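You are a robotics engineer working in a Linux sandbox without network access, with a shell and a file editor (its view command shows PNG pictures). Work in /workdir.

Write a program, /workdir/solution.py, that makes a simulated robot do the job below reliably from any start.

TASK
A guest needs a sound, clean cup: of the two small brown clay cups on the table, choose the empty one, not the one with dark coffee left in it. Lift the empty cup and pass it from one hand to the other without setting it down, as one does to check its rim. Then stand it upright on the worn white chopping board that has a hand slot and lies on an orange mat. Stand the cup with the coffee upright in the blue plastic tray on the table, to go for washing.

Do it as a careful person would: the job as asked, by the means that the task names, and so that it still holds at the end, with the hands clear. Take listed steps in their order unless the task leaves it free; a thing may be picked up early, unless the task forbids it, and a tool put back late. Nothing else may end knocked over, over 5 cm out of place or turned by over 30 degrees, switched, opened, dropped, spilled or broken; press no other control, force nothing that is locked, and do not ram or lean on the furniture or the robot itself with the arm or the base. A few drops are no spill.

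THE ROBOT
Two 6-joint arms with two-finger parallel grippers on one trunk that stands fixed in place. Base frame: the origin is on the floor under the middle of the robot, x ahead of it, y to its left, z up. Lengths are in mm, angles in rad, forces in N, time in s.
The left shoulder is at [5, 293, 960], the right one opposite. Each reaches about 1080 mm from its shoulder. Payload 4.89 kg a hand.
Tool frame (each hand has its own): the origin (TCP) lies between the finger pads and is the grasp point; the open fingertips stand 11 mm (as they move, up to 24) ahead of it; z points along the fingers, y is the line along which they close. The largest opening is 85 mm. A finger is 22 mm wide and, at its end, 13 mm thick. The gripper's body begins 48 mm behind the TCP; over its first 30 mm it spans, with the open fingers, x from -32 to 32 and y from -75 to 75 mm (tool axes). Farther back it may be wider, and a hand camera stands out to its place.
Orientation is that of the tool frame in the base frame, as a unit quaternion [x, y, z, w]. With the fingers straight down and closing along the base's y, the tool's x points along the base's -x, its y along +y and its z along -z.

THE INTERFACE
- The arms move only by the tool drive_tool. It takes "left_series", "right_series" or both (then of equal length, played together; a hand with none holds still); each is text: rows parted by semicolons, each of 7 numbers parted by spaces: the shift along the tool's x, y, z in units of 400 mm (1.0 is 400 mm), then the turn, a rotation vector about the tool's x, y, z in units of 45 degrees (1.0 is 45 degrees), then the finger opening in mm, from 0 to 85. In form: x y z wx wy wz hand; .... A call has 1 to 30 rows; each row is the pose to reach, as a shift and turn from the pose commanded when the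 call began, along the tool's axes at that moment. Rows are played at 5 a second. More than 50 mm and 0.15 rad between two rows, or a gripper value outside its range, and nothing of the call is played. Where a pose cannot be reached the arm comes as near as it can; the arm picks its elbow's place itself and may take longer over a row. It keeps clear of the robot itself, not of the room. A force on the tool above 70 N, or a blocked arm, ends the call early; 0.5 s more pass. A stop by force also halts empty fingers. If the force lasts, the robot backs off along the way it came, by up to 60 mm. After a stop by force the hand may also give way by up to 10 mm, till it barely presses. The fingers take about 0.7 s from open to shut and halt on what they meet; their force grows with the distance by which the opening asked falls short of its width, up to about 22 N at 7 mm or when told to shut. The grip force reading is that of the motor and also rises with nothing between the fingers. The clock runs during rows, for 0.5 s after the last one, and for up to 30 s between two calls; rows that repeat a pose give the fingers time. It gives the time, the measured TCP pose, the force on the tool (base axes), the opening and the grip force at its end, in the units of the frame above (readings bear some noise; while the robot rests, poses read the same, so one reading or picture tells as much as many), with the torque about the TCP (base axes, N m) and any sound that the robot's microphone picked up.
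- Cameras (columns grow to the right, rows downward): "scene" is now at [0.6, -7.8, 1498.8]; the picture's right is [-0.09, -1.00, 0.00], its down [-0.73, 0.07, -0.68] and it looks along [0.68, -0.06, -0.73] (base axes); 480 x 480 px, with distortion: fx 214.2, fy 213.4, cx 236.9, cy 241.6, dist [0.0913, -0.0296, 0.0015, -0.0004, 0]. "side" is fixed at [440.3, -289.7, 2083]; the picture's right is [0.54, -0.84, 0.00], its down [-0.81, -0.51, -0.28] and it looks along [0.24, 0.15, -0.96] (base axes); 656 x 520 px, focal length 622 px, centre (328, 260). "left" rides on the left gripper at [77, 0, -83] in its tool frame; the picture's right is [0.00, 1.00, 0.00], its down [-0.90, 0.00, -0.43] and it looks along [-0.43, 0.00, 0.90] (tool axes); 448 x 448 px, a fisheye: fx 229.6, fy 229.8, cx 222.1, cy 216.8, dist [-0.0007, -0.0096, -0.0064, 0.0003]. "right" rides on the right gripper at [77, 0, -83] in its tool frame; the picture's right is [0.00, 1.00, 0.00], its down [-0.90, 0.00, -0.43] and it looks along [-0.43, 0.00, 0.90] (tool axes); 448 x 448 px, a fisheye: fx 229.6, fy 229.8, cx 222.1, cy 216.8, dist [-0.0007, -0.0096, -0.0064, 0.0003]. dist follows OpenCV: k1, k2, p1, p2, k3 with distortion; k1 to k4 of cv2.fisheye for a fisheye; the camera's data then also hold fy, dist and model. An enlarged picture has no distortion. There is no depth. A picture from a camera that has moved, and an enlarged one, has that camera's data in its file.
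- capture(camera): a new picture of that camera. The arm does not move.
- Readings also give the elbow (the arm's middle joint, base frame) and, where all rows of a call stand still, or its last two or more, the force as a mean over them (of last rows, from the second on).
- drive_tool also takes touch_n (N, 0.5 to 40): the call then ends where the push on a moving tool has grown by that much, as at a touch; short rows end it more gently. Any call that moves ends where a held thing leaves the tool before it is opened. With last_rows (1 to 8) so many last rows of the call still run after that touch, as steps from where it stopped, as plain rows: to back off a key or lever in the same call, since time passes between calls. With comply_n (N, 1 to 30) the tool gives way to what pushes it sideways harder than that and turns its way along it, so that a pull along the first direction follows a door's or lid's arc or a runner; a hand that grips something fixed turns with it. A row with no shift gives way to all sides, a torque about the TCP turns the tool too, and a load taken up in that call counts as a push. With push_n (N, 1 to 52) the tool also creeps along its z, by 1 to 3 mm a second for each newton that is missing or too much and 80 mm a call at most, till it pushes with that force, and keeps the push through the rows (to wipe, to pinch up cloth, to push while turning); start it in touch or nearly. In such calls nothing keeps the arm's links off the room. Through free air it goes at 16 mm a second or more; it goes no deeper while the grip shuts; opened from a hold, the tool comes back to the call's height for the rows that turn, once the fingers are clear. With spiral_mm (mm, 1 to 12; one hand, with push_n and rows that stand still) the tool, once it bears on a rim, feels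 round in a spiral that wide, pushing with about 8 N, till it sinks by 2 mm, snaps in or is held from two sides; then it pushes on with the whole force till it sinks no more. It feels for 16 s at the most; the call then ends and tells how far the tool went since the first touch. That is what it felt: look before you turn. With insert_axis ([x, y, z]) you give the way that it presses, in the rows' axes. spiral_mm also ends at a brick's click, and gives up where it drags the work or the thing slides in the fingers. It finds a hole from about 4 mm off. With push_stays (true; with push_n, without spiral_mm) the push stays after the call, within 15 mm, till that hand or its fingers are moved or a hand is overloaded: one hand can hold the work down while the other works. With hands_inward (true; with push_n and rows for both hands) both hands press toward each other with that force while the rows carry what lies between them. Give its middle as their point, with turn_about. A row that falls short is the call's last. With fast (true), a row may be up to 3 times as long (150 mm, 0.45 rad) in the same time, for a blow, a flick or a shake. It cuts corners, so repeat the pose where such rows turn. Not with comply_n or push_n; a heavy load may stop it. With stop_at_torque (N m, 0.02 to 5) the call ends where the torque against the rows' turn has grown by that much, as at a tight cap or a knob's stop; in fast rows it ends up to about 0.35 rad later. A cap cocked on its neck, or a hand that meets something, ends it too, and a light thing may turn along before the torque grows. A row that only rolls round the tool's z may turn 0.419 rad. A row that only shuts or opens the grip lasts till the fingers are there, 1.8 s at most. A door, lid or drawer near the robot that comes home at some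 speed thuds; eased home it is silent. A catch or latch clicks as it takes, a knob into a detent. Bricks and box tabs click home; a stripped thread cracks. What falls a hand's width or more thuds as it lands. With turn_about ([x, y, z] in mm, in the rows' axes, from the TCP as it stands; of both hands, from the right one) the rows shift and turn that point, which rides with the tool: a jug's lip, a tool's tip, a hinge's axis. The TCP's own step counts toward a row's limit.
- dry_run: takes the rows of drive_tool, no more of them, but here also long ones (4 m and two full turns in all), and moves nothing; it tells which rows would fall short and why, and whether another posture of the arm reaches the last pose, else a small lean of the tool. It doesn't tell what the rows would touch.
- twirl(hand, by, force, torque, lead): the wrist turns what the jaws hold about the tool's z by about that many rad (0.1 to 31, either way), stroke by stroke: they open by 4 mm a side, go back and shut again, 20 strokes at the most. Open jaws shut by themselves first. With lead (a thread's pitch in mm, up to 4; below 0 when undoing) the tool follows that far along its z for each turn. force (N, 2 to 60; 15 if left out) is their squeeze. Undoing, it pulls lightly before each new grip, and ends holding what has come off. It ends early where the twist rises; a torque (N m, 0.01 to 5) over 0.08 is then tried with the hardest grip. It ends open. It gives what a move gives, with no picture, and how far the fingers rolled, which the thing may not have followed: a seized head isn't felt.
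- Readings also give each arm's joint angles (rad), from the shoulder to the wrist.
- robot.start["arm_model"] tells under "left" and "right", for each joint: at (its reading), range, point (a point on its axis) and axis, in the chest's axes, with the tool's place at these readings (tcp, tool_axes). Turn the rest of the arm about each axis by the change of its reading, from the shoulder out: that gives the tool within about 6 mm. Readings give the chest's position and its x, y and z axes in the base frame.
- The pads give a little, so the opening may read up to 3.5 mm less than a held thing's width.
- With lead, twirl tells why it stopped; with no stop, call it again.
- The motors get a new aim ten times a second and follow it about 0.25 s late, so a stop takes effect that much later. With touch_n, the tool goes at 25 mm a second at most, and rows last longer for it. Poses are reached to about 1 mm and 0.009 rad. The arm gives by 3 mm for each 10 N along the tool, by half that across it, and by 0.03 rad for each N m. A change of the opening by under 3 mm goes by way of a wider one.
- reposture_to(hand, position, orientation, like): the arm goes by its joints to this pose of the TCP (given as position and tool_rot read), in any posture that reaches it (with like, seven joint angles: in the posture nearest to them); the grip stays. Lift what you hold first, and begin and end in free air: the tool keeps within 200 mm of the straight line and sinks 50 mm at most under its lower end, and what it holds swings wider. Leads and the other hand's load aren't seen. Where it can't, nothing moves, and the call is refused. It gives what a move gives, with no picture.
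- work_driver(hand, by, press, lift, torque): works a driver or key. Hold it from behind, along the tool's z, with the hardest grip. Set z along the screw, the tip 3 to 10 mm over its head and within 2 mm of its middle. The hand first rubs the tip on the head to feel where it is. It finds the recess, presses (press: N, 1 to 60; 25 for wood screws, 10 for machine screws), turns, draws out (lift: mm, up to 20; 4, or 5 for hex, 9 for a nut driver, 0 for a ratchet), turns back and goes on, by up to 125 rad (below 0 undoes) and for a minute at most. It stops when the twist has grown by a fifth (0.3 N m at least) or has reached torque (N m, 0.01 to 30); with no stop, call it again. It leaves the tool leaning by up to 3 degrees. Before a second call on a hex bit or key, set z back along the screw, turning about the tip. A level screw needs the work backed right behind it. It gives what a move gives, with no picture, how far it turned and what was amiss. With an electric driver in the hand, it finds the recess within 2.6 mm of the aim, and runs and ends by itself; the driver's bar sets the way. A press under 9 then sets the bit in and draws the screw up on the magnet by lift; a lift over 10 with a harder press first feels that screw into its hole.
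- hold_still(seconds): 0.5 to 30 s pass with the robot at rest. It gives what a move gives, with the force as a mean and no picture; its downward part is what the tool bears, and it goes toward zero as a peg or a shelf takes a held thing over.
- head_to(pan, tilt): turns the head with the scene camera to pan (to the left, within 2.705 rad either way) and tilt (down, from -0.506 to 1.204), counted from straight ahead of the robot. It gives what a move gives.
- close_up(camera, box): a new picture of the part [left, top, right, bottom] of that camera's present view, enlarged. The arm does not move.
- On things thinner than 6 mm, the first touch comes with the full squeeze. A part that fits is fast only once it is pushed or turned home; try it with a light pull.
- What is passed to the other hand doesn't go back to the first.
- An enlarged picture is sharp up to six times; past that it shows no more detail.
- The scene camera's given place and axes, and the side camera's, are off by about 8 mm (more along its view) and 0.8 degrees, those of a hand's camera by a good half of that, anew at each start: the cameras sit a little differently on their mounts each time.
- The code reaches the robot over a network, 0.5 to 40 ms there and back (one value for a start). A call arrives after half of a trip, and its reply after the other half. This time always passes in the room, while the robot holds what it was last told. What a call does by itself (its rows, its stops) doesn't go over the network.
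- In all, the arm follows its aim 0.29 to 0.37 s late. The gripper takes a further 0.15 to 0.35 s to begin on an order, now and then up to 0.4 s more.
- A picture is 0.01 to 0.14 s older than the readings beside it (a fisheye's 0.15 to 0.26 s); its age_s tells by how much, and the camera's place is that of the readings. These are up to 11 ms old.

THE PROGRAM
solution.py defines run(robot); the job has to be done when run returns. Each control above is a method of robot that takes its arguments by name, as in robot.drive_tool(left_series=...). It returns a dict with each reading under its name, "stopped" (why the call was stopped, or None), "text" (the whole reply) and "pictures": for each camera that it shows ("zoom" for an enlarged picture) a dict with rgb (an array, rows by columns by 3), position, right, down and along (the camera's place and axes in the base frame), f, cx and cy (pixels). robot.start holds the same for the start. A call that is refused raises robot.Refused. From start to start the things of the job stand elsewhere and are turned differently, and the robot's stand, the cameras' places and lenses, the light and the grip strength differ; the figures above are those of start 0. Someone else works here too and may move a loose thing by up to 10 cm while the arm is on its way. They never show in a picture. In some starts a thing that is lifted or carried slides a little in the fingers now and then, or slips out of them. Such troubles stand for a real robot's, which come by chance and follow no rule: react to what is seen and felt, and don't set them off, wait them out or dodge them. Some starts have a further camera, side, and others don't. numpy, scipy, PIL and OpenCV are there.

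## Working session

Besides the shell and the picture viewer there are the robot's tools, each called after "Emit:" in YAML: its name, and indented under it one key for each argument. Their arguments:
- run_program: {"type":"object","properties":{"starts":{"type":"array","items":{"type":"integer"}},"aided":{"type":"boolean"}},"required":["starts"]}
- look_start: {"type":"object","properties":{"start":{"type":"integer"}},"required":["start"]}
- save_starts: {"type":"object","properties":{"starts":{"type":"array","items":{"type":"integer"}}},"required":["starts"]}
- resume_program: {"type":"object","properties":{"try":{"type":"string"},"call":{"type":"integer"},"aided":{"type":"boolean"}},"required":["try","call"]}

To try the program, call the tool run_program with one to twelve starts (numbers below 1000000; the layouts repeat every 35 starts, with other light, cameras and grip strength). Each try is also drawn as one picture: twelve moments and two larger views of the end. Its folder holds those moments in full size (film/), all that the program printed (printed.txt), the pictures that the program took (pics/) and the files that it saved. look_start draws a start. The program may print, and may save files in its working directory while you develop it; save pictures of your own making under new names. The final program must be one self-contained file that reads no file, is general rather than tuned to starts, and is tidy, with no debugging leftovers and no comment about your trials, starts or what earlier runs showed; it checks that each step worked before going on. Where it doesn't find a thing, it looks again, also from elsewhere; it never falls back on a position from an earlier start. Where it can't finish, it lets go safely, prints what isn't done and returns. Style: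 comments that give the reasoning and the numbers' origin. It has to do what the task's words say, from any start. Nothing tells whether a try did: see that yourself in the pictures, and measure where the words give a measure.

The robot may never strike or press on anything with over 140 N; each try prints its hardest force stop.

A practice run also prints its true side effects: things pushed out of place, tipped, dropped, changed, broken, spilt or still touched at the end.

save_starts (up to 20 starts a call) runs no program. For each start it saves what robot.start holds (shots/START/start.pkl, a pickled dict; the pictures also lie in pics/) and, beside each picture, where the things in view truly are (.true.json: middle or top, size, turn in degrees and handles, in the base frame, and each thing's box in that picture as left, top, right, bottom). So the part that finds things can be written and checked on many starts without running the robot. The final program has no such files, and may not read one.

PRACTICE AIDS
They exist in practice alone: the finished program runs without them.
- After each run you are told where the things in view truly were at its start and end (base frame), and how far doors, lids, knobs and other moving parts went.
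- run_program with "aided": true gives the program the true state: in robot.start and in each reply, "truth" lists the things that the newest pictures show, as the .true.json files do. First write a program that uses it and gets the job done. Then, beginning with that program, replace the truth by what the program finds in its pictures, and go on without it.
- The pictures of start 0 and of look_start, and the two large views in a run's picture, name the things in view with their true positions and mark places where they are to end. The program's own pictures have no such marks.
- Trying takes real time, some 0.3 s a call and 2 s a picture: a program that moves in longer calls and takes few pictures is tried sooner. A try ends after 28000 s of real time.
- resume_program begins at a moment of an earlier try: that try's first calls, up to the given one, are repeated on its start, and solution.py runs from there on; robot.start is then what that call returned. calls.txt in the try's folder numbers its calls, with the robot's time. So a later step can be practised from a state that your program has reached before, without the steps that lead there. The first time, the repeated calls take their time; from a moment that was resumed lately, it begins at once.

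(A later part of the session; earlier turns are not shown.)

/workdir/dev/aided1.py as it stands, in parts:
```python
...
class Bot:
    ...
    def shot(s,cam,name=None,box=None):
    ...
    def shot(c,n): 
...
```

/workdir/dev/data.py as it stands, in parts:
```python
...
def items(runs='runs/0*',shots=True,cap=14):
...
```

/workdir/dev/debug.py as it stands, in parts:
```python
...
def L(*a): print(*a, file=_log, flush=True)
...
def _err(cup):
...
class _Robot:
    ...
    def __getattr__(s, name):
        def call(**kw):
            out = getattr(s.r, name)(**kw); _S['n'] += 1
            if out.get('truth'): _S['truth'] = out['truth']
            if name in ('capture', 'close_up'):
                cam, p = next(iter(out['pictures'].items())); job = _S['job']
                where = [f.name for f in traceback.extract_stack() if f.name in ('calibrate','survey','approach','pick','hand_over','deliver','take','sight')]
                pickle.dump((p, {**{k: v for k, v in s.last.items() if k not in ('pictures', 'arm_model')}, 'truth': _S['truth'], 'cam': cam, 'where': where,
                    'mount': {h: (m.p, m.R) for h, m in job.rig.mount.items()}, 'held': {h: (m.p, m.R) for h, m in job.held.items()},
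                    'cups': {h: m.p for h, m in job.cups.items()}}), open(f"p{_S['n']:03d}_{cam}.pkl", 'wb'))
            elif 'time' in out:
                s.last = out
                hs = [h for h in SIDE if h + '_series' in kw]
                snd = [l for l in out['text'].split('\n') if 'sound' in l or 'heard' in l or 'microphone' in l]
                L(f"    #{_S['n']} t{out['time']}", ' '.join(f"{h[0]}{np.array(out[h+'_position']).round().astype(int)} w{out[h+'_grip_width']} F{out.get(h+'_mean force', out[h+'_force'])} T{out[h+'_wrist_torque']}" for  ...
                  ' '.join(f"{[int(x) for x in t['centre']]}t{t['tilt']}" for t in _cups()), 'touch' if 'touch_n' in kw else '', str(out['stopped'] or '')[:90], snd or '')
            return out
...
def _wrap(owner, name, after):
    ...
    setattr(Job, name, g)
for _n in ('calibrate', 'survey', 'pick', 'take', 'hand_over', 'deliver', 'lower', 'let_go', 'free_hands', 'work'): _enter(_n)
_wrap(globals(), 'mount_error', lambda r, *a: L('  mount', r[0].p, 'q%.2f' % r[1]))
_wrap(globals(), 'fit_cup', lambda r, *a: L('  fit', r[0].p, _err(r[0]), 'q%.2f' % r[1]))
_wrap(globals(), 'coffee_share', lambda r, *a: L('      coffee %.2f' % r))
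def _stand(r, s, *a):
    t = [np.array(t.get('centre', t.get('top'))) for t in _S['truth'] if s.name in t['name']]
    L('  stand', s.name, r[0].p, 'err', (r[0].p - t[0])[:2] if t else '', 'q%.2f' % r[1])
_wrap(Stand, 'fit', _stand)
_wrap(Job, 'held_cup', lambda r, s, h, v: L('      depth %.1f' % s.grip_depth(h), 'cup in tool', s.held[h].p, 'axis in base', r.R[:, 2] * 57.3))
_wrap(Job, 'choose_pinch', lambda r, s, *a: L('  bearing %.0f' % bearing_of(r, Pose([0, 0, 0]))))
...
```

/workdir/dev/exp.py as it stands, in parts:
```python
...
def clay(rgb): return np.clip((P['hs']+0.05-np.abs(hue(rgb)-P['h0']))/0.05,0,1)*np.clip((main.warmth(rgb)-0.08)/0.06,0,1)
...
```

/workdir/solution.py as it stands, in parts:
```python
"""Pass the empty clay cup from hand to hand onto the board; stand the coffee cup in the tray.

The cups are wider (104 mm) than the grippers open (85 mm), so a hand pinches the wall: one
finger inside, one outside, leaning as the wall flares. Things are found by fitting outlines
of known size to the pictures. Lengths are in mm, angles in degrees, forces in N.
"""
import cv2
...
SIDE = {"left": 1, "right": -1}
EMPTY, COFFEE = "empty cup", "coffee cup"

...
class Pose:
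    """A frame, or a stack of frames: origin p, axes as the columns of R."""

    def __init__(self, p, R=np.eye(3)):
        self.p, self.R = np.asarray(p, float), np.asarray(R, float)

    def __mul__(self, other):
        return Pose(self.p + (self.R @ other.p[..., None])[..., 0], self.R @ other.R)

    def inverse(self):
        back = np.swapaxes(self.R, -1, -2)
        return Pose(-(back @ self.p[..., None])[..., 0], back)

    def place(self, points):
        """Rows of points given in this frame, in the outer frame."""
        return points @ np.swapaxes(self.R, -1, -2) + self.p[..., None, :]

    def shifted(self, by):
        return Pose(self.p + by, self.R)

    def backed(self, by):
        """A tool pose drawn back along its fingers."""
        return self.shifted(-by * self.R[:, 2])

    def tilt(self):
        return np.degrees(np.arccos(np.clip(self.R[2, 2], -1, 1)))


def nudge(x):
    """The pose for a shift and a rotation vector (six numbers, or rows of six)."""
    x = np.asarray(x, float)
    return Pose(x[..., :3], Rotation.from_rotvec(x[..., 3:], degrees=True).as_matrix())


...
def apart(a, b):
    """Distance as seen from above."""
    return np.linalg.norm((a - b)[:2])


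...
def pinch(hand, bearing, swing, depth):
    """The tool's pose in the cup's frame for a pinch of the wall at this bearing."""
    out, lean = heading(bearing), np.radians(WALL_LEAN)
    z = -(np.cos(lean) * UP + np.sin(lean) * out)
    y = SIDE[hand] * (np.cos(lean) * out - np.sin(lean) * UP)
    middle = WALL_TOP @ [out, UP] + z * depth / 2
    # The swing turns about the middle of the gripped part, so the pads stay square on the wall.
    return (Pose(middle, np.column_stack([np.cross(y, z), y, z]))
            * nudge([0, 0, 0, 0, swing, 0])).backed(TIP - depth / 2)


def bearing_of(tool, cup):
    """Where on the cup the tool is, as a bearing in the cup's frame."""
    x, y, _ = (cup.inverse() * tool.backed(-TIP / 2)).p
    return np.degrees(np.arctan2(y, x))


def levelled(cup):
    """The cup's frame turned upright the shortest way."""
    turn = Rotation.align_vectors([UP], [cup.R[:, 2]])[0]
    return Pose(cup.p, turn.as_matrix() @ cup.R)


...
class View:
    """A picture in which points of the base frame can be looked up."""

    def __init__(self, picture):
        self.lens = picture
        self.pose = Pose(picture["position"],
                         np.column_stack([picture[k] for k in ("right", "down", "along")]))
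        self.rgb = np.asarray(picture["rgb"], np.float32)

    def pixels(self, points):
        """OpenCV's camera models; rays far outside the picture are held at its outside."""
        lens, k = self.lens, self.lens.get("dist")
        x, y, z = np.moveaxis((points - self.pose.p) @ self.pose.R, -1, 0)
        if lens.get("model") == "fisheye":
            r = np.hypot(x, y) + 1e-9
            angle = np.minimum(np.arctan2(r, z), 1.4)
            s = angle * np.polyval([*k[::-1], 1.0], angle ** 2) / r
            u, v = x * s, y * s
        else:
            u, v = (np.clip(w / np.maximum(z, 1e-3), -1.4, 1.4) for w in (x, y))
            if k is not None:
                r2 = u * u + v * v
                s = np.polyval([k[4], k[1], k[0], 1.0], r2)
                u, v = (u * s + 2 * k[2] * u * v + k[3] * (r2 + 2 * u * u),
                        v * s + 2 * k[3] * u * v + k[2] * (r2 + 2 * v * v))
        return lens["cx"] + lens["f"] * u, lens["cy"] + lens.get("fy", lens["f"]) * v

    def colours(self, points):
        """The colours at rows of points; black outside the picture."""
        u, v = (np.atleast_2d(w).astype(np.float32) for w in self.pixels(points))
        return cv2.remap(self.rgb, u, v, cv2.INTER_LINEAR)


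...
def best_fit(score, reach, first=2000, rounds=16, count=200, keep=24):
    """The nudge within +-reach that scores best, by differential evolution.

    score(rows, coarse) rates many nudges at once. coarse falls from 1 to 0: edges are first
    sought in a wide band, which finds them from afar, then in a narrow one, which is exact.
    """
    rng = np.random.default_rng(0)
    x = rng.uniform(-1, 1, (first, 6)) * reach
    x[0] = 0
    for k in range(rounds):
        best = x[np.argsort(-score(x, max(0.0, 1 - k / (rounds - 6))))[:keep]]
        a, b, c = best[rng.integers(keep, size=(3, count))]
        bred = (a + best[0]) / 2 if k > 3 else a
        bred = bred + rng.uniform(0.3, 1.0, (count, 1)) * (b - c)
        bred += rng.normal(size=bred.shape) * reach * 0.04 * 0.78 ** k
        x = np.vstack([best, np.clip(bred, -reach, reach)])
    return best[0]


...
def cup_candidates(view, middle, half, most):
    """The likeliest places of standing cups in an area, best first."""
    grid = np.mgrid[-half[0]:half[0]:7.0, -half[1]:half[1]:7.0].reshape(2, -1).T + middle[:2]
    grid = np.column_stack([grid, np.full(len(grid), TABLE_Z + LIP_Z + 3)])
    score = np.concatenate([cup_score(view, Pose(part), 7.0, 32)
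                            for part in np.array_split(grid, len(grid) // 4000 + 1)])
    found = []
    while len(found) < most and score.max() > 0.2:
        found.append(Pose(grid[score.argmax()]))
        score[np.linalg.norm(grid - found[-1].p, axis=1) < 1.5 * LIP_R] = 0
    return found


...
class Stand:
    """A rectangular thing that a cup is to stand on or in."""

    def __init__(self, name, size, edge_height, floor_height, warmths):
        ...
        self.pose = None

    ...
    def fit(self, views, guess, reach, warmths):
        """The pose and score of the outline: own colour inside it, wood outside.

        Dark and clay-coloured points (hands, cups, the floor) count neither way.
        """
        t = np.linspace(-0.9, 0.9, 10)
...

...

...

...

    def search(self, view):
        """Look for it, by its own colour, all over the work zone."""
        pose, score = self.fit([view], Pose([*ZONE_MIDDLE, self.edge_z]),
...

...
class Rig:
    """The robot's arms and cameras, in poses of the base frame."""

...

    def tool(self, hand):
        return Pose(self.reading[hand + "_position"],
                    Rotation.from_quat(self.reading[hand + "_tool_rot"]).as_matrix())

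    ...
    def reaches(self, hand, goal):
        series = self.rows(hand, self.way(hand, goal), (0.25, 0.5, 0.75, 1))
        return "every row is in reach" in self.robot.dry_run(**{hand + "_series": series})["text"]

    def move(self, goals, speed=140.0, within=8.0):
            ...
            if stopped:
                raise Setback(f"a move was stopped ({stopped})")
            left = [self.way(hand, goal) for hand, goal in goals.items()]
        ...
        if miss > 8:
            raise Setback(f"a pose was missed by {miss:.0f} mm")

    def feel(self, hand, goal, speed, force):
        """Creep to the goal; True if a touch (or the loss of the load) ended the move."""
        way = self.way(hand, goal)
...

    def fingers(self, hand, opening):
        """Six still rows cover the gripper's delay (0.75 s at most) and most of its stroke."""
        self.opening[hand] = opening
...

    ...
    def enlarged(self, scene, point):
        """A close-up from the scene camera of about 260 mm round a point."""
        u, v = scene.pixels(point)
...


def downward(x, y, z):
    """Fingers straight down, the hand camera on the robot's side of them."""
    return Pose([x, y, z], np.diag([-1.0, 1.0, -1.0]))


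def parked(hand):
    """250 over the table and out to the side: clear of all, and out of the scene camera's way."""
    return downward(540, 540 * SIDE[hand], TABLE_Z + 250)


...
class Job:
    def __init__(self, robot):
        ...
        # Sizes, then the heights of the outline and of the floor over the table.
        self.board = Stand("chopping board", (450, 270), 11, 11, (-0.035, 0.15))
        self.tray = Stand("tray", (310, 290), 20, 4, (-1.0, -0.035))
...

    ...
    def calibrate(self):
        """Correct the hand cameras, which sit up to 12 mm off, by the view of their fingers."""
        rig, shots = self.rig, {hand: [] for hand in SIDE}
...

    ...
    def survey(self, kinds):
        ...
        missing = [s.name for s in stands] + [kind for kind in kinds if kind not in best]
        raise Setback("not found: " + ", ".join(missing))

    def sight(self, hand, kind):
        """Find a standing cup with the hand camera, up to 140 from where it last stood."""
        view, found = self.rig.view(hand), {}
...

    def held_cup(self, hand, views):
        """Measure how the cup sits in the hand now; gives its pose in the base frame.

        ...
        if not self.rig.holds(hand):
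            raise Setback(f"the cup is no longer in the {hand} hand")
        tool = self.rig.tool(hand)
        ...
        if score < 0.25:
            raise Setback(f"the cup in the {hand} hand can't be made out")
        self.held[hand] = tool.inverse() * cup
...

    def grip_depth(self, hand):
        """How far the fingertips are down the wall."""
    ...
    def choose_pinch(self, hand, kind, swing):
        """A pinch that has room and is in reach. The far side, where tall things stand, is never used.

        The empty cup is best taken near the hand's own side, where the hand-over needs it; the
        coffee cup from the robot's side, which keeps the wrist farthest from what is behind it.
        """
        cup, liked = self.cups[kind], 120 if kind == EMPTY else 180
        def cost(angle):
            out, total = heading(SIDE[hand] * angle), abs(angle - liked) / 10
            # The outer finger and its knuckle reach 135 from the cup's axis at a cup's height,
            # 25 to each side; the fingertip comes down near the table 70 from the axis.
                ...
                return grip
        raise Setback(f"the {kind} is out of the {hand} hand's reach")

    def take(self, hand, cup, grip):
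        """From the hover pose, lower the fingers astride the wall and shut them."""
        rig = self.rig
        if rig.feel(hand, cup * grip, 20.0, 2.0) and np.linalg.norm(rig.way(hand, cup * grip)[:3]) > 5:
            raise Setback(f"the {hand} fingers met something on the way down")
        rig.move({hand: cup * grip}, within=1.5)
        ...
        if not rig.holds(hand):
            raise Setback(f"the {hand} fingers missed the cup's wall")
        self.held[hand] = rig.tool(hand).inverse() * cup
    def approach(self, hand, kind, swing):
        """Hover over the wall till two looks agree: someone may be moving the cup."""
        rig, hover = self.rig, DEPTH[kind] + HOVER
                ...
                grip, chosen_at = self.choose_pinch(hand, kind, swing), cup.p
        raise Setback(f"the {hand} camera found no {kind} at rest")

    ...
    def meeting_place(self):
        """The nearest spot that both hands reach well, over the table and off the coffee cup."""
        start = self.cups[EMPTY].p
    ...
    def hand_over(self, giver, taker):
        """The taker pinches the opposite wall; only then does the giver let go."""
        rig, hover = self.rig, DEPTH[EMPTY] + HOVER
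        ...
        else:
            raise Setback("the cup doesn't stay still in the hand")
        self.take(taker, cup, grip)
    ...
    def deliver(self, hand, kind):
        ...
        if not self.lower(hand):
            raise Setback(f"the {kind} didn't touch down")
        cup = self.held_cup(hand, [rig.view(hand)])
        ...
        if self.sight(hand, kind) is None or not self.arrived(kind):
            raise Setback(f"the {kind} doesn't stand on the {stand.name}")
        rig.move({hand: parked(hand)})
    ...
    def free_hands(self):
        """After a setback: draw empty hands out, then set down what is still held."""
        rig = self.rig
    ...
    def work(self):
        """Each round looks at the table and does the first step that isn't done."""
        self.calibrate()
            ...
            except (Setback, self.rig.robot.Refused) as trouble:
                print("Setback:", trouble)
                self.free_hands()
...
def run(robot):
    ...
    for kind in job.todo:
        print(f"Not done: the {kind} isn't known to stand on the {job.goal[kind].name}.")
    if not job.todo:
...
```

View /workdir/dev/m.png

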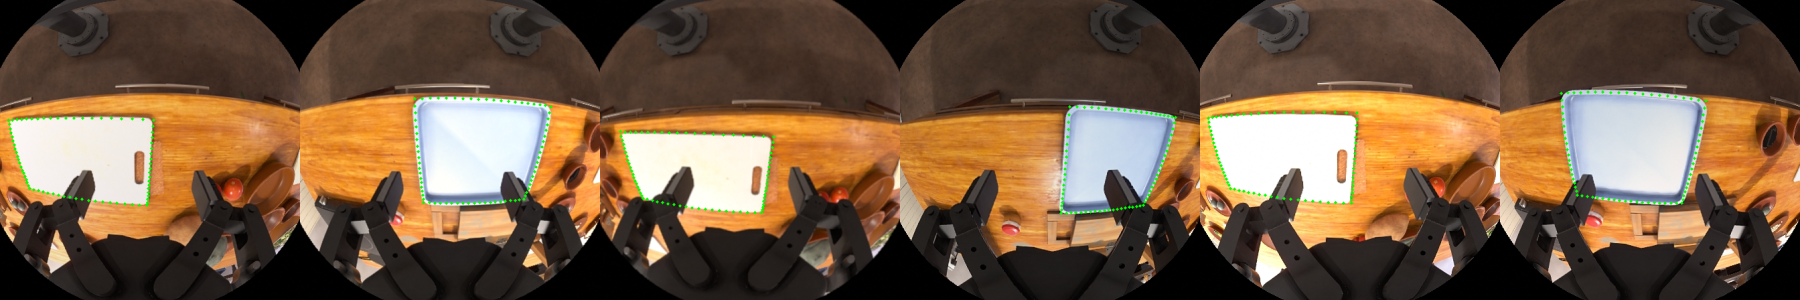

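```bash
cd /workdir && cp dev/main.py dev/main_v1.py && cat > dev/main.py <<'EOF'
"""Pass the empty clay cup from hand to hand onto the board; stand the coffee cup in the tray.

The cups are wider (104 mm) than the grippers open (85 mm), so a hand pinches the wall: one
finger inside, one outside, leaning as the wall flares. Things are found by fitting outlines
of known size to the pictures. Lengths are in mm, angles in degrees, forces in N.
"""
import cv2
import numpy as np
from scipy.spatial.transform import Rotation

UP = np.array([0.0, 0.0, 1.0])
SIDE = {"left": 1, "right": -1}
EMPTY, COFFEE = "empty cup", "coffee cup"

# The table top, and the part of it (middle, half sizes) that the arms can work on.
TABLE_Z = 900.0
ZONE_MIDDLE, ZONE_HALF = np.array([700.0, 0.0]), np.array([280.0, 780.0])

# The cup, as measured in side and top views. Its lip is a round bead on a ring; the cup's
# frame sits in the middle of that ring, z up.
RING_R, BEAD = 48.3, 3.2
LIP_R, LIP_Z = RING_R + BEAD, 49.0
FOOT_R = 33.0
WALL_LEAN = 20.0        # the wall's flare: pads leaning so hold the cup level
WALL_WIDTHS = (3, 13)   # grip readings on the wall: 6 to 9 thick, less the pads' give
COFFEE_DEPTH = 26.0     # the coffee's surface lies this far under the ring
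CUP_SEEN = 0.47         # lip scores: a cup in plain view has 0.55 to 0.9, a clay plate 0.4

# The pinch. The fingertips stand 24 ahead of the TCP when shut. They go as deep as they can,
# since a deep grip outlasts a slide: nearly the pad's 37 mm, but short of the coffee.
TIP = 24.0
DEPTH = {EMPTY: 32.0, COFFEE: 25.0}
LEAST_DEPTH = 11.0      # with less than this left, the cup is put down and gripped anew
MOST_TILT = 20.0        # likewise at this tilt; the coffee would reach the lip at 30
AJAR = 32.0             # leaves 12 of play on each side of the wall
HOVER = 25.0            # fingertips this far over the rim for the last look
# Two hands on opposite walls would meet at the knuckles. Swung this far about their
# closing axes, one back and one forward, they pass each other.
SWING = 18.0

# A cup that slips tips about the pinch till its foot, 80 away, lands: from 15 up that is 11
# degrees, which spills nothing. So the cups travel this far over whatever is under them.
CLEARANCE = {EMPTY: 25.0, COFFEE: 15.0}
PASSING_HEIGHT = 65.0   # for the hand-over the cup is plainly in the air, over its own height
LEG = 110.0             # the grip is checked after about this much of the way

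ROUNDS = 12             # three do the job; the rest are for setbacks


class Setback(Exception):
    """A step didn't work out; the hands are freed and the table is looked at again."""


# ---------------------------------------------------------------- geometry

class Pose:
    """A frame, or a stack of frames: origin p, axes as the columns of R."""

    def __init__(self, p, R=np.eye(3)):
        self.p, self.R = np.asarray(p, float), np.asarray(R, float)

    def __mul__(self, other):
        return Pose(self.p + (self.R @ other.p[..., None])[..., 0], self.R @ other.R)

    def inverse(self):
        back = np.swapaxes(self.R, -1, -2)
        return Pose(-(back @ self.p[..., None])[..., 0], back)

    def turn(self, vectors):
        """Rows of directions given in this frame, in the outer frame."""
        return vectors @ np.swapaxes(self.R, -1, -2)

    def place(self, points):
        """Rows of points given in this frame, in the outer frame."""
        return self.turn(points) + self.p[..., None, :]

    def shifted(self, by):
        return Pose(self.p + by, self.R)

    def backed(self, by):
        """A tool pose drawn back along its fingers."""
        return self.shifted(-by * self.R[:, 2])

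    def tilt(self):
        return np.degrees(np.arccos(np.clip(self.R[2, 2], -1, 1)))


def nudge(x):
    """The pose for a shift and a rotation vector (six numbers, or rows of six)."""
    x = np.asarray(x, float)
    return Pose(x[..., :3], Rotation.from_rotvec(x[..., 3:], degrees=True).as_matrix())


def unit(v):
    return v / (np.linalg.norm(v, axis=-1, keepdims=True) + 1e-9)


def heading(angle):
    angle = np.radians(angle)
    return np.stack([np.cos(angle), np.sin(angle), 0 * angle], axis=-1)


def circle(count):
    return heading(np.arange(count) * 360 / count)


def apart(a, b):
    """Distance as seen from above."""
    return np.linalg.norm(a[..., :2] - b[..., :2], axis=-1)


def eased(count):
    """Shares of a way for rows that start and end softly; two more rows let the arm settle."""
    return (1 - np.cos(np.pi * np.minimum(np.arange(1, count + 3) / count, 1))) / 2


def pinch(hand, bearing, swing, depth):
    """The tool's pose in the cup's frame for a pinch of the wall at this bearing."""
    out, lean = heading(bearing), np.radians(WALL_LEAN)
    z = -(np.cos(lean) * UP + np.sin(lean) * out)
    y = SIDE[hand] * (np.cos(lean) * out - np.sin(lean) * UP)
    middle = RING_R * out + BEAD * UP + z * depth / 2
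    # The swing turns about the middle of the gripped part, so the pads stay square on the wall.
    return (Pose(middle, np.column_stack([np.cross(y, z), y, z]))
            * nudge([0, 0, 0, 0, swing, 0])).backed(TIP - depth / 2)


def bearing_of(tool, cup):
    """Where on the cup the tool is, as a bearing in the cup's frame."""
    x, y, _ = (cup.inverse() * tool.backed(-TIP / 2)).p
    return np.degrees(np.arctan2(y, x))


def levelled(cup):
    """The cup's frame turned upright the shortest way."""
    return Pose(cup.p, Rotation.align_vectors([UP], [cup.R[:, 2]])[0].as_matrix() @ cup.R)


def downward(x, y, z):
    """Fingers straight down, the hand camera on the robot's side of them."""
    return Pose([x, y, z], np.diag([-1.0, 1.0, -1.0]))


def parked(hand):
    """250 over the table and out to the side: clear of all, and out of the scene camera's way."""
    return downward(540, 540 * SIDE[hand], TABLE_Z + 250)


# ---------------------------------------------------------------- vision

class View:
    """A picture in which points of the base frame can be looked up."""

    def __init__(self, picture):
        self.lens = picture
        self.pose = Pose(picture["position"],
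                         np.column_stack([picture[k] for k in ("right", "down", "along")]))
        self.rgb = np.asarray(picture["rgb"], np.float32)

    def pixels(self, points):
        """OpenCV's camera models; rays far outside the picture are held at its outside."""
        lens, k = self.lens, self.lens.get("dist")
        x, y, z = np.moveaxis((points - self.pose.p) @ self.pose.R, -1, 0)
        if lens.get("model") == "fisheye":
            r = np.hypot(x, y) + 1e-9
            angle = np.minimum(np.arctan2(r, z), 1.4)
            s = angle * np.polyval([*k[::-1], 1.0], angle ** 2) / r
            u, v = x * s, y * s
        else:
            u, v = (np.clip(w / np.maximum(z, 1e-3), -1.4, 1.4) for w in (x, y))
            if k is not None:
                r2 = u * u + v * v
                s = np.polyval([k[4], k[1], k[0], 1.0], r2)
                u, v = (u * s + 2 * k[2] * u * v + k[3] * (r2 + 2 * u * u),
                        v * s + 2 * k[3] * u * v + k[2] * (r2 + 2 * v * v))
        return lens["cx"] + lens["f"] * u, lens["cy"] + lens.get("fy", lens["f"]) * v

    def colours(self, points):
        """The colours at rows of points; black outside the picture."""
        u, v = (np.atleast_2d(w).astype(np.float32) for w in self.pixels(points))
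        return cv2.remap(self.rgb, u, v, cv2.INTER_LINEAR)


def ramp(value, zero_at, one_at):
    return np.clip((value - zero_at) / (one_at - zero_at), 0, 1)


def warmth(rgb):
    """Over 0.2 on wood and clay, near 0 on the board and on coffee, about -0.1 on the tray."""
    return (rgb[..., 0] - rgb[..., 2]) / (rgb.sum(-1) + 30)


def hue(rgb):
    """0 for red, 1 for yellow: clay has 0.3, the wood 0.4 to 0.55; grey is drawn toward 0.6.

    Neither shade nor a white highlight changes it, so the whole glazed cup reads alike.
    """
    r, g, b = np.moveaxis(rgb, -1, 0)
    grey = 0.02 * (r + g + b) + 1
    return np.clip((g - b + 0.6 * grey) / (np.maximum(r - b, 0) + grey), 0, 1)


def clayness(rgb):
    """1 on clay, with 0.06 of hue allowed for colour casts; 0 on wood, red things and grey."""
    return ramp(np.abs(hue(rgb) - 0.3), 0.11, 0.06) * ramp(warmth(rgb), 0.08, 0.14)


def best_fit(score, reach, first=2000, rounds=16, count=200, keep=24):
    """The nudge within +-reach that scores best, by differential evolution.

    score(rows, coarse) rates many nudges at once. coarse falls from 1 to 0: edges are first
    sought in a wide band, which finds them from afar, then in a narrow one, which is exact.
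    """
    rng = np.random.default_rng(0)
    x = rng.uniform(-1, 1, (first, 6)) * reach
    x[0] = 0
    for k in range(rounds):
        best = x[np.argsort(-score(x, max(0.0, 1 - k / (rounds - 6))))[:keep]]
        a, b, c = best[rng.integers(keep, size=(3, count))]
        bred = (a + best[0]) / 2 if k > 3 else a
        bred = bred + rng.uniform(0.3, 1.0, (count, 1)) * (b - c)
        bred += rng.normal(size=bred.shape) * reach * 0.04 * 0.78 ** k
        x = np.vstack([best, np.clip(bred, -reach, reach)])
    return best[0]


def mount_error(view, tool):
    """How a hand camera really sits, and the fit's score, from its view of the open fingers.

    The pads' outline is known in the tool frame (22 wide, 6.5 thick, tips 11 ahead of the
    TCP, 85 apart) and shows dark against the table, whose glare eats 1 mm of the tips.
    """
    w = 42.6
    corners = np.array([(-11, w, -20), (-11, w, 10), (10, w, 10), (10, w + 6.5, 10), (10, w + 6.5, 3)])
    points = np.vstack([a + np.linspace(0.15, 0.85, 7)[:, None] * (b - a)
                        for a, b in zip(corners[:-1], corners[1:])])
    out = np.repeat([(-0.7, -0.7, 0), (0, -1, 0), (0.7, 0, 0.7), (0, 1, 0)], 7, axis=0)
    points, out = (np.vstack([v, v * [1, -1, 1]]) for v in (points, out))
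    reach = np.array([10, 10, 20, 1, 1, 1.0])   # over three times the stated mounting errors

    def score(x, coarse):
        seen_as, gap = view.pose * nudge(x).inverse() * view.pose.inverse() * tool, 0.6 + 2.5 * coarse
        dark, light = (view.colours(seen_as.place(points + s * gap * out)).max(-1) for s in (-1, 1))
        return np.tanh((light - dark) / 120).mean(-1) - 0.02 * ((x / reach) ** 2).sum(-1)

    x = best_fit(score, reach)
    return nudge(x), score(x[None], 0.3)[0]


def lip_score(view, cups, gap, out):
    """0 to 1 for each cup: how much of its lip's outline lies on an edge with clay inside.

    out holds the directions of the ring's points to use; gap is the band's half width.
    """
    ring = cups.place(RING_R * out)
    ray = unit(ring - view.pose.p)
    across = unit(np.cross(ray, cups.turn(np.cross(UP, out))))
    along = np.cross(ray, across)
    inner, outer, ahead, behind = (view.colours(ring + BEAD * across + gap * step)
                                   for step in (-across, across, along, -along))
    # Against the table the hue changes, against the cup's own wall only the shade. Each is
    # counted in units of about twice the wood's grain.
    change = np.abs(inner - outer).sum(-1)
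    edge = np.hypot((hue(outer) - hue(inner)) / 0.09, change / (inner + outer + 10).sum(-1) / 0.43)
    # An edge that crosses the outline is something else's, and so is that of a black finger.
    edge *= ramp(np.abs(ahead - behind).sum(-1) / (change + 10), 1, 0)
    return (clayness(inner) * ramp(outer.max(-1), 25, 55) * np.tanh(edge)).mean(-1)


def fit_cup(views, guess, reach, pivot=None, pull=0.0, out=circle(64)):
    """The cup's pose and score. The guess is nudged in the pivot's frame, and pulls back."""
    reach, pivot = np.array(reach, float), pivot or guess
    local = pivot.inverse() * guess
    # The narrowest band is 1.3 pixels, but no less than the hand-made lip is out of round.
    fine = [max(1.1, 1.3 * np.linalg.norm(v.pose.p - guess.p) / v.lens["f"]) for v in views]

    def match(x, coarse):
        cups = pivot * nudge(x) * local
        return np.mean([lip_score(v, cups, gap + 5 * coarse, out) for v, gap in zip(views, fine)], axis=0)

    x = best_fit(lambda x, coarse: match(x, coarse) - pull * ((x / (reach + 1e-6)) ** 2).sum(-1),
                 reach, first=1500 if reach[3:].any() else 300)
    return pivot * nudge(x) * local, match(x[None], 0.3)[0]


def cup_candidates(view, middle, half, most):
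    """The likeliest places of standing cups in an area, best first."""
    grid = np.mgrid[-half[0]:half[0]:6.0, -half[1]:half[1]:6.0].reshape(2, -1).T + middle[:2]
    grid = np.column_stack([grid, np.full(len(grid), TABLE_Z + LIP_Z + 3)])
    score = np.concatenate([lip_score(view, Pose(part), 6.0, circle(32))
                            for part in np.array_split(grid, len(grid) // 4000 + 1)])
    found = []
    while len(found) < most and score.max() > 0.25:
        found.append(grid[score.argmax()])
        score[apart(grid, found[-1]) < 1.5 * LIP_R] = 0
    return found


def kind_of(view, cup):
    """Coffee is black or mirrors grey; in an empty cup the same spot shows red-brown clay."""
    spots = np.vstack([r * circle(24) for r in (8, 16, 24, 30)]) - COFFEE_DEPTH * UP
    eye = (cup.inverse() * Pose(view.pose.p)).p
    at_lip = spots + (eye - spots) * COFFEE_DEPTH / (COFFEE_DEPTH + eye[2])
    clear = np.linalg.norm(at_lip, axis=1) < 38     # the rest is behind the near wall
    rgb = view.colours(cup.place(spots))[0]
    colourless = rgb[:, 0] - rgb[:, 2] < 0.06 * rgb.sum(-1) + 10
    # A dark finger may cover up to half of the spot, so it takes more than that.
    return COFFEE if np.sum(colourless & clear) > 0.65 * np.sum(clear) else EMPTY


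class Stand:
    """A rectangular thing that a cup is to stand on or in."""

    def __init__(self, name, size, edge_height, floor_height, warmths):
        self.name, self.half, self.warmths = name, np.array(size) / 2, warmths
        self.edge_z, self.floor_z = TABLE_Z + edge_height, TABLE_Z + floor_height
        self.pose = None

    def margin(self, points):
        """How far points lie inside the outline; below 0 outside."""
        return np.min(self.half - np.abs((points - self.pose.p) @ self.pose.R)[..., :2], axis=-1)

    def fit(self, view, guess, reach, warmths):
        """The pose and score of the outline: own colour inside it, wood outside.

        Dark and clay-coloured points (hands, cups, the floor) count neither way.
        """
        t = np.linspace(-0.9, 0.9, 10)
        edge = np.array([(s, v, 0) for s in (-1, 1) for v in t] + [(v, s, 0) for s in (-1, 1) for v in t])
        out = np.trunc(edge)
        edge = edge * [*self.half, 0]
        fill = np.vstack([edge[::2] * 0.7, edge[1::4] * 0.3])

        def evidence(points):
            rgb = view.colours(points)
            warm, lit = warmth(rgb), rgb.max(-1) > 100
            own, wood = (warm > warmths[0]) & (warm < warmths[1]), (warm > 0.2) & (hue(rgb) > 0.39)
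            return (lit * (1.0 * own - wood)).mean(-1)

        def score(x, coarse):
            poses, gap = guess * nudge(x), 5 + 25 * coarse
            return (evidence(poses.place(edge - gap * out)) + evidence(poses.place(fill))
                    - evidence(poses.place(edge + gap * out))) / 3

        x = best_fit(score, np.array(reach, float), first=4000 if max(reach) > 20 else 300)
        return guess * nudge(x), score(x[None], 0.3)[0]

    def search(self, view):
        """Look for it, by its own colour, all over the work zone."""
        pose, score = self.fit(view, Pose([*ZONE_MIDDLE, self.edge_z]), [*ZONE_HALF, 0, 0, 0, 90], self.warmths)
        if score > 0.5:
            self.pose = pose
        return score > 0.5

    def follow(self, view, gain):
        """Find it near its last place, with a hand camera; True if it is in view.

        The last place is given up for one that scores more by the gain. Close to, the camera
        bleaches the tray, so all that is pale counts as its own colour.
        """
        pale = (-1.0, 0.15)
        stay = self.fit(view, self.pose, [8, 8, 0, 0, 0, 1], pale)[1]
        pose, score = self.fit(view, self.pose, [130, 130, 0, 0, 0, 40], pale)
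        if score > max(stay + gain, 0.35):
            self.pose = pose
        return max(score, stay) > 0.25


# ---------------------------------------------------------------- the robot

class Rig:
    """The robot's arms and cameras, in poses of the base frame."""

    def __init__(self, robot):
        self.robot, self.reading = robot, robot.start
        self.opening = dict.fromkeys(SIDE, 85.0)
        self.mount = {}

    def tool(self, hand):
        return Pose(self.reading[hand + "_position"],
                    Rotation.from_quat(self.reading[hand + "_tool_rot"]).as_matrix())

    def width(self, hand):
        return self.reading[hand + "_grip_width"]

    def holds(self, hand):
        return self.opening[hand] == 0 and self.width(hand) > WALL_WIDTHS[0]

    def way(self, hand, goal):
        """The shift and rotation vector (rad) from the tool to goals, in the tool's axes."""
        step = self.tool(hand).inverse() * goal
        return np.concatenate([step.p, Rotation.from_matrix(step.R).as_rotvec()], axis=-1)

    def series(self, rows):
        """For each hand its rows of ways, as the robot's text."""
        units = np.repeat([400, np.pi / 4], 3)
        return {hand + "_series": ";".join(" ".join(f"{v:.5f}" for v in [*way / units, self.opening[hand]])
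                                           for way in ways) for hand, ways in rows.items()}

    def drive(self, rows, **options):
        self.reading = self.robot.drive_tool(**self.series(rows), **options)
        return self.reading["stopped"]

    def play(self, rows):
        stopped = self.drive(rows)
        if stopped:
            raise Setback(f"a move was stopped ({stopped})")

    def reaches(self, hand, goal):
        rows = {hand: np.outer([0.25, 0.5, 0.75, 1], self.way(hand, goal))}
        return "every row is in reach" in self.robot.dry_run(**self.series(rows))["text"]

    def move(self, goals, speed=140.0, within=8.0):
        """Go straight to the goals and stand still for the next picture."""
        for _ in range(4):
            ways = {hand: self.way(hand, goal) for hand, goal in goals.items()}
            # Rows play at 5 a second. Easing makes the longest 1.6 times the mean, so a mean of
            # 28 mm or 0.085 rad stays under the limits; what 28 rows can't cover is left over.
            need = max(max(np.linalg.norm(w[:3]) / (speed / 5), np.linalg.norm(w[3:]) / 0.085)
                       for w in ways.values())
            shares = eased(int(np.clip(np.ceil(need), 2, 28))) * 28 / max(need, 28)
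            self.play({hand: np.outer(shares, way) for hand, way in ways.items()})
            left = [self.way(hand, goal) for hand, goal in goals.items()]
            miss = max(max(np.linalg.norm(w[:3]), 100 * np.linalg.norm(w[3:])) for w in left)
            if miss < within:
                return
        if miss > 8:
            raise Setback(f"a pose was missed by {miss:.0f} mm")

    def feel(self, hand, goal, speed, force):
        """Creep to the goal; True if a touch (or the loss of the load) ended the move."""
        way = self.way(hand, goal)
        need = max(np.linalg.norm(way[:3]) / (speed / 5), np.linalg.norm(way[3:]) / 0.05)
        count = int(np.clip(np.ceil(need), 2, 28))
        shares = np.minimum(np.arange(1, count + 2) / count, 1)
        return bool(self.drive({hand: np.outer(shares, way)}, touch_n=force))

    def fingers(self, hand, opening):
        """Six still rows cover the gripper's delay (0.75 s at most) and most of its stroke."""
        self.opening[hand] = opening
        self.drive({hand: np.zeros((6, 6))})

    def view(self, camera):
        view = View(self.robot.capture(camera=camera)["pictures"][camera])
        if camera in self.mount:
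            view.pose = view.pose * self.mount[camera]
        return view

    def enlarged(self, scene, point):
        """A close-up from the scene camera of about 260 mm round a point."""
        u, v = scene.pixels(point)
        half = 130 * scene.lens["f"] / np.linalg.norm(point - scene.pose.p)
        u, v = np.clip([u, v], half, np.array(scene.rgb.shape[1::-1]) - half - 1)
        box = [int(u - half), int(v - half), int(u + half), int(v + half)]
        return View(self.robot.close_up(camera="scene", box=box)["pictures"]["zoom"])


# ---------------------------------------------------------------- the job

class Job:
    def __init__(self, robot):
        self.rig = Rig(robot)
        # Sizes, the heights of the outline and of the floor over the table, the range of warmth.
        self.board = Stand("chopping board", (450, 270), 11, 11, (-0.035, 0.15))
        self.tray = Stand("tray", (310, 290), 29, 4, (-1.0, -0.035))
        self.goal = {EMPTY: self.board, COFFEE: self.tray}
        self.cups = {}      # where each cup was last seen standing
        self.held = {}      # for each hand that holds a cup: the cup's pose in the tool frame
        self.passed = False
        self.todo = [EMPTY, COFFEE]

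    # ---- the table

    def floor_under(self, point):
        """The height of what a cup stands on there."""
        return max([TABLE_Z] + [s.floor_z for s in self.goal.values() if s.pose and s.margin(point) > 0])

    def standing(self, point):
        return Pose([*point[:2], self.floor_under(point) + LIP_Z])

    def ground(self, kind, points):
        """The height of the tallest thing that this cup would meet over each point."""
        near = FOOT_R + 22      # twice the error of a fitted outline, added to the foot
        z = np.full(len(points), TABLE_Z)
        for stand in self.goal.values():
            margin = stand.margin(points)
            # The tray's wall, rim and rounded foot together, is 15 wide.
            z = np.maximum(z, np.select([margin > near + 15, margin > -near], [stand.floor_z, stand.edge_z]))
        for other in (cup for k, cup in self.cups.items() if k != kind):
            z = np.maximum(z, (apart(points, other.p) < 2 * LIP_R + 12) * (other.p[2] + BEAD))
        return z

    def arrived(self, kind):
        """Whether the cup stands upright and wholly inside its goal, clear of the tray's wall."""
        cup = self.cups.get(kind)
        return (cup is not None and (kind == COFFEE or self.passed) and cup.tilt() < 8
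                and self.goal[kind].margin(cup.p) > LIP_R + 20)

    # ---- looking

    def calibrate(self):
        """Correct the hand cameras, which sit up to 12 mm off, by the view of their fingers."""
        rig, shots = self.rig, {hand: [] for hand in SIDE}
        # Something dark behind a finger spoils the fit (0.75 when clear); elsewhere it is gone.
        for shift in ([0, 0, 0], [60, 0, 0], [60, -120, 0]):
            hands = [hand for hand in SIDE if hand not in rig.mount]
            if not hands:
                return
            rig.move({h: parked(h).shifted(np.multiply(shift, [1, SIDE[h], 1])) for h in hands})
            for hand in hands:
                shots[hand].append(mount_error(rig.view(hand), rig.tool(hand)))
                error, score = max(shots[hand], key=lambda shot: shot[1])
                if score > 0.62 or len(shots[hand]) == 3:
                    rig.mount[hand] = error

    def identify(self, view, point):
        """(score, kind, pose) of the cup at rest near a point."""
        guess, eye = self.standing(point), view.pose.p
        # The camera's errors shift the cup along the line of sight by up to 6% from afar.
        distance = np.linalg.norm(guess.p - eye)
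        sight = Pose(guess.p, Rotation.align_vectors([guess.p - eye], [UP])[0].as_matrix())
        cup, score = fit_cup([view], guess, [14, 14, 0.06 * distance, 0, 0, 0], sight, 0.01)
        if score < 0.55 and any(abs(s.margin(point)) < LIP_R for s in self.goal.values() if s.pose):
            # A cup that slipped may lean on the tray's wall or the board's edge.
            leaning, better = fit_cup([view], guess, [25, 25, 20, 28, 28, 0], pull=0.01)
            if better > max(score + 0.15, 0.55):
                return better, kind_of(view, leaning), leaning
        ray = cup.p - eye
        return score, kind_of(view, cup), Pose(eye + ray * (guess.p[2] - eye[2]) / ray[2])

    def survey(self):
        """Find the board, the tray and the cups; failing that, look again from elsewhere."""
        rig, stands, best = self.rig, list(self.goal.values()), {}
        rig.move({hand: parked(hand) for hand in SIDE})
        seen_at = {}

        def look(view, middle, half, enlarge):
            for stand in [s for s in stands if s not in seen_at and s.search(view)]:
                seen_at[stand] = stand.pose.p
            for point in cup_candidates(view, middle, half, 5):
                # Two cups as sure as this leave no doubt about the fainter candidates.
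                if len(best) < 2 or min(score for score, _, _ in best.values()) < 0.6:
                    score, kind, cup = self.identify(rig.enlarged(view, point) if enlarge else view, point)
                    if score > best.get(kind, [CUP_SEEN])[0]:
                        best[kind] = score, cup, enlarge
            return [s.name for s in stands if s not in seen_at] + [k for k in self.todo if k not in best]

        for pan in (0.0, 0.4, -0.4):
            rig.reading = rig.robot.head_to(pan=pan, tilt=0.7)      # 0.7 rad centres the table
            missing = look(rig.view("scene"), ZONE_MIDDLE, ZONE_HALF, True)
            if not missing:
                break
        for hand in SIDE:
            if missing:
                for y in (400, 120):
                    rig.move({hand: downward(620, y * SIDE[hand], TABLE_Z + 280)})
                    missing = look(rig.view(hand), rig.tool(hand).p, (250, 300), False)
                rig.move({hand: parked(hand)})
        if missing:
            raise Setback("not found: " + ", ".join(missing))

        # The scene camera's places are up to 50 off. The parked hands see board and tray within
        # 10, and the two corrections give that of the cups between them.
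        stands.sort(key=lambda stand: stand.pose.p[1])
        for hand, stand in zip(("right", "left"), stands):
            stand.follow(rig.view(hand), 0.0)
        right, left = (stand.pose.p - seen_at[stand] for stand in stands)
        for kind, (_, cup, from_afar) in best.items():
            share = ramp(cup.p[1], *(seen_at[stand][1] for stand in stands))
            self.cups[kind] = cup.shifted(from_afar * (right + share * (left - right)))

    def sight(self, hand, kind):
        """Find a standing cup with the hand camera, up to 140 from where it last stood."""
        view = self.rig.view(hand)
        found = [self.identify(view, point) for point in cup_candidates(view, self.cups[kind].p, (140, 140), 3)]
        found = [(score, cup) for score, seen, cup in found if seen == kind and score > CUP_SEEN]
        if found:
            self.cups[kind] = max(found, key=lambda match: match[0])[1]
        return bool(found)

    def check_grip(self, hand, views):
        """Measure how the cup sits in the hand now; gives its pose in the base frame."""
        if not self.rig.holds(hand):
            raise Setback(f"the cup is no longer in the {hand} hand")
        tool = self.rig.tool(hand)
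        # Leave out the part of the lip that the fingers hide; else the fit shrinks away from it.
        x, y, _ = self.held[hand].place(RING_R * circle(64)).T
        options = dict(pivot=tool.backed(-TIP / 2), out=circle(64)[(x > 18) | (np.abs(y) > 60)], pull=0.05)
        # Between the pads it can slide (tool x, z), swivel (about y) and sag (about x). A fit
        # is good to 5 mm, so the known pose is only given up for a clearly better one.
        cup = tool * self.held[hand]
        stay = fit_cup(views, cup, [3, 3, 4, 2, 2, 0], **options)[1]
        moved, score = fit_cup(views, cup, [14, 3, 28, 30, 35, 0], **options)
        if max(score, stay) < 0.35:
            raise Setback(f"the cup in the {hand} hand can't be made out")
        if score > stay + 0.05:
            cup, self.held[hand] = moved, tool.inverse() * moved
        tips = cup.inverse() * tool.backed(-TIP)
        if BEAD - tips.p[2] < LEAST_DEPTH or cup.tilt() > MOST_TILT:
            raise Setback(f"the cup has slid too far in the {hand} hand")
        return cup

    # ---- handling

    def choose_pinch(self, hand, kind, swing):
        """A pinch that has room and is in reach. The far side, where tall things stand, is never used.

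        The empty cup is best taken near the hand's own side, where the hand-over needs it; the
        coffee cup from the robot's side, which keeps the wrist farthest from what is behind it.
        """
        cup, liked = self.cups[kind], 120 if kind == EMPTY else 180

        def cost(angle):
            # The outer finger and its knuckle reach 135 from the cup's axis at a cup's height,
            # 25 to each side; the fingertip comes down near the table 65 from the axis.
            finger = cup.p + np.outer([55, 75, 95, 115, 135], heading(SIDE[hand] * angle))
            crowding = sum(max(0, LIP_R + 45 - apart(finger, other.p).min())
                           for k, other in self.cups.items() if k != kind)
            crowding += max(0, 30 - np.abs(self.tray.margin(finger[:2])).min())
            return crowding + abs(angle - liked) / 10

        for angle in sorted(range(75, 226, 15), key=cost):
            grip = pinch(hand, SIDE[hand] * angle, swing, DEPTH[kind])
            if self.rig.reaches(hand, cup * grip):
                return grip
        raise Setback(f"the {kind} is out of the {hand} hand's reach")

    def approach(self, hand, kind, swing):
        """Hover over the wall till two looks agree: someone may be moving the cup."""
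        rig, hover = self.rig, DEPTH[kind] + HOVER
        rig.opening[hand] = AJAR
        grip, chosen_at = self.choose_pinch(hand, kind, swing), self.cups[kind].p
        back = hover + 60
        for _ in range(9):
            before = self.cups[kind]
            rig.move({hand: (before * grip).backed(back)})
            if not self.sight(hand, kind):
                if back > hover + 100:
                    break
                back += 60      # a wider view, in which the fingers hide less
                continue
            cup = self.cups[kind]
            if back == hover and apart(cup.p, before.p) < 4:
                return cup, grip
            back = hover
            if apart(cup.p, chosen_at) > 30:
                grip, chosen_at = self.choose_pinch(hand, kind, swing), cup.p
                back = hover + 40   # the hand may have to swing round to another side
        raise Setback(f"the {hand} camera found no {kind} at rest")

    def take(self, hand, cup, grip):
        """From the hover pose, lower the fingers astride the wall and shut them."""
        rig = self.rig
        if rig.feel(hand, cup * grip, 20.0, 2.0) and np.linalg.norm(rig.way(hand, cup * grip)[:3]) > 5:
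            raise Setback(f"the {hand} fingers met something on the way down")
        rig.move({hand: cup * grip}, within=2.0)
        rig.fingers(hand, 0.0)
        if not WALL_WIDTHS[0] < rig.width(hand) < WALL_WIDTHS[1]:
            raise Setback(f"the {hand} fingers missed the cup's wall")
        self.held[hand] = rig.tool(hand).inverse() * cup

    def hold_at(self, hand, point, turn=0.0, speed=60.0):
        """Bring the held cup's frame to a point, level and turned by this much."""
        cup = levelled(self.rig.tool(hand) * self.held[hand])
        there = Pose(point, nudge([0, 0, 0, 0, 0, turn]).R @ cup.R)
        self.rig.move({hand: there * self.held[hand].inverse()}, speed)

    def pick(self, hand, kind, swing, height):
        """Pinch the cup and lift it this far over all that is near."""
        cup, grip = self.approach(hand, kind, swing)
        self.take(hand, cup, grip)
        self.hold_at(hand, [*cup.p[:2], self.ground(kind, cup.p[None])[0] + height + LIP_Z], speed=50.0)
        self.check_grip(hand, [self.rig.view(hand)])

    def meeting_place(self):
        """The nearest spot that both hands reach well, over the table and off the coffee cup."""
        start = self.cups[EMPTY].p
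        # No nearer to the robot than the cup or the board's middle, so surely over the table.
        near = min(start[0], self.board.pose.p[0] - 40, 670)
        spots = [np.array([x, y, TABLE_Z + PASSING_HEIGHT + LIP_Z])
                 for x in np.linspace(near, 680, 4) for y in range(-60, 61, 20)]
        return min(spots, key=lambda s: apart(s, start) + 3 * max(0, 170 - apart(s, self.cups[COFFEE].p)))

    def hand_over(self, giver, taker):
        """The taker pinches the opposite wall; only then does the giver let go."""
        rig, hover, place = self.rig, DEPTH[EMPTY] + HOVER, self.meeting_place()
        cup = rig.tool(giver) * self.held[giver]
        turn = 90 * SIDE[giver] - bearing_of(rig.tool(giver), Pose(cup.p))
        self.hold_at(giver, place, (turn + 180) % 360 - 180, 90.0)
        if self.check_grip(giver, [rig.view(giver)]).tilt() > 5:
            self.hold_at(giver, place)

        rig.opening[taker] = AJAR
        cup = rig.tool(giver) * self.held[giver]
        for back in (hover + 25, hover, hover, hover, hover):
            grip = pinch(taker, bearing_of(rig.tool(giver), cup) + 180, SWING, DEPTH[EMPTY])
            aimed = cup * grip
            rig.move({taker: aimed.backed(back)})
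            cup = self.check_grip(giver, [rig.view(giver), rig.view(taker)])
            if back == hover and np.linalg.norm((cup * grip).p - aimed.p) < 4:
                break
        else:
            raise Setback("the cup doesn't stay still in the hand")
        self.take(taker, cup, grip)
        self.check_grip(taker, [rig.view(taker), rig.view(giver)])

        rig.fingers(giver, AJAR)
        self.passed = rig.holds(taker)
        self.withdraw(giver)
        rig.move({giver: parked(giver)})

    def leg(self, hand, kind, to):
        """Carry the cup toward a point, low over the ground, and stop where that is flat."""
        rig = self.rig
        cup = rig.tool(hand) * self.held[hand]
        length = apart(cup.p, to)
        along = np.linspace(0, length, int(length / 5) + 2)
        points = cup.p + np.outer(along / length, [*(to - cup.p)[:2], 0])
        # Up and down go at 45 degrees, which keeps the flaring wall clear as well as the foot.
        ground = self.ground(kind, points)
        rise = np.max(ground - np.abs(along[:, None] - along), axis=1)
        flat = rise == [self.floor_under(point) for point in points]
        # Stop before each climb too: a cup that has sagged would catch on the obstacle.
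        stops = flat & ((along > LEG) | (along > 25) & ~np.append(flat[1:], True))
        end = along[stops].min(initial=length)
        heights = np.maximum(rise + CLEARANCE[kind] + LIP_Z, cup.p[2] - along)
        if heights[0] > cup.p[2] + 5 or cup.tilt() > 4:
            self.hold_at(hand, [*cup.p[:2], heights[0]])
            cup = rig.tool(hand) * self.held[hand]

        # 14 mm a row is 70 mm/s; eased, that tilts the coffee by under 3 degrees.
        at = end * eased(int(np.clip(np.ceil(end / 14), 5, 28)))
        path = np.column_stack([np.interp(at, along, v) for v in (*points.T[:2], heights)])
        tools = Pose(path, np.repeat([cup.R], len(path), axis=0)) * self.held[hand].inverse()
        rig.play({hand: rig.way(hand, tools)})

    def lower(self, hand):
        """Set the held cup down where it is; True once it bears on something."""
        rig = self.rig
        cup = rig.tool(hand) * self.held[hand]
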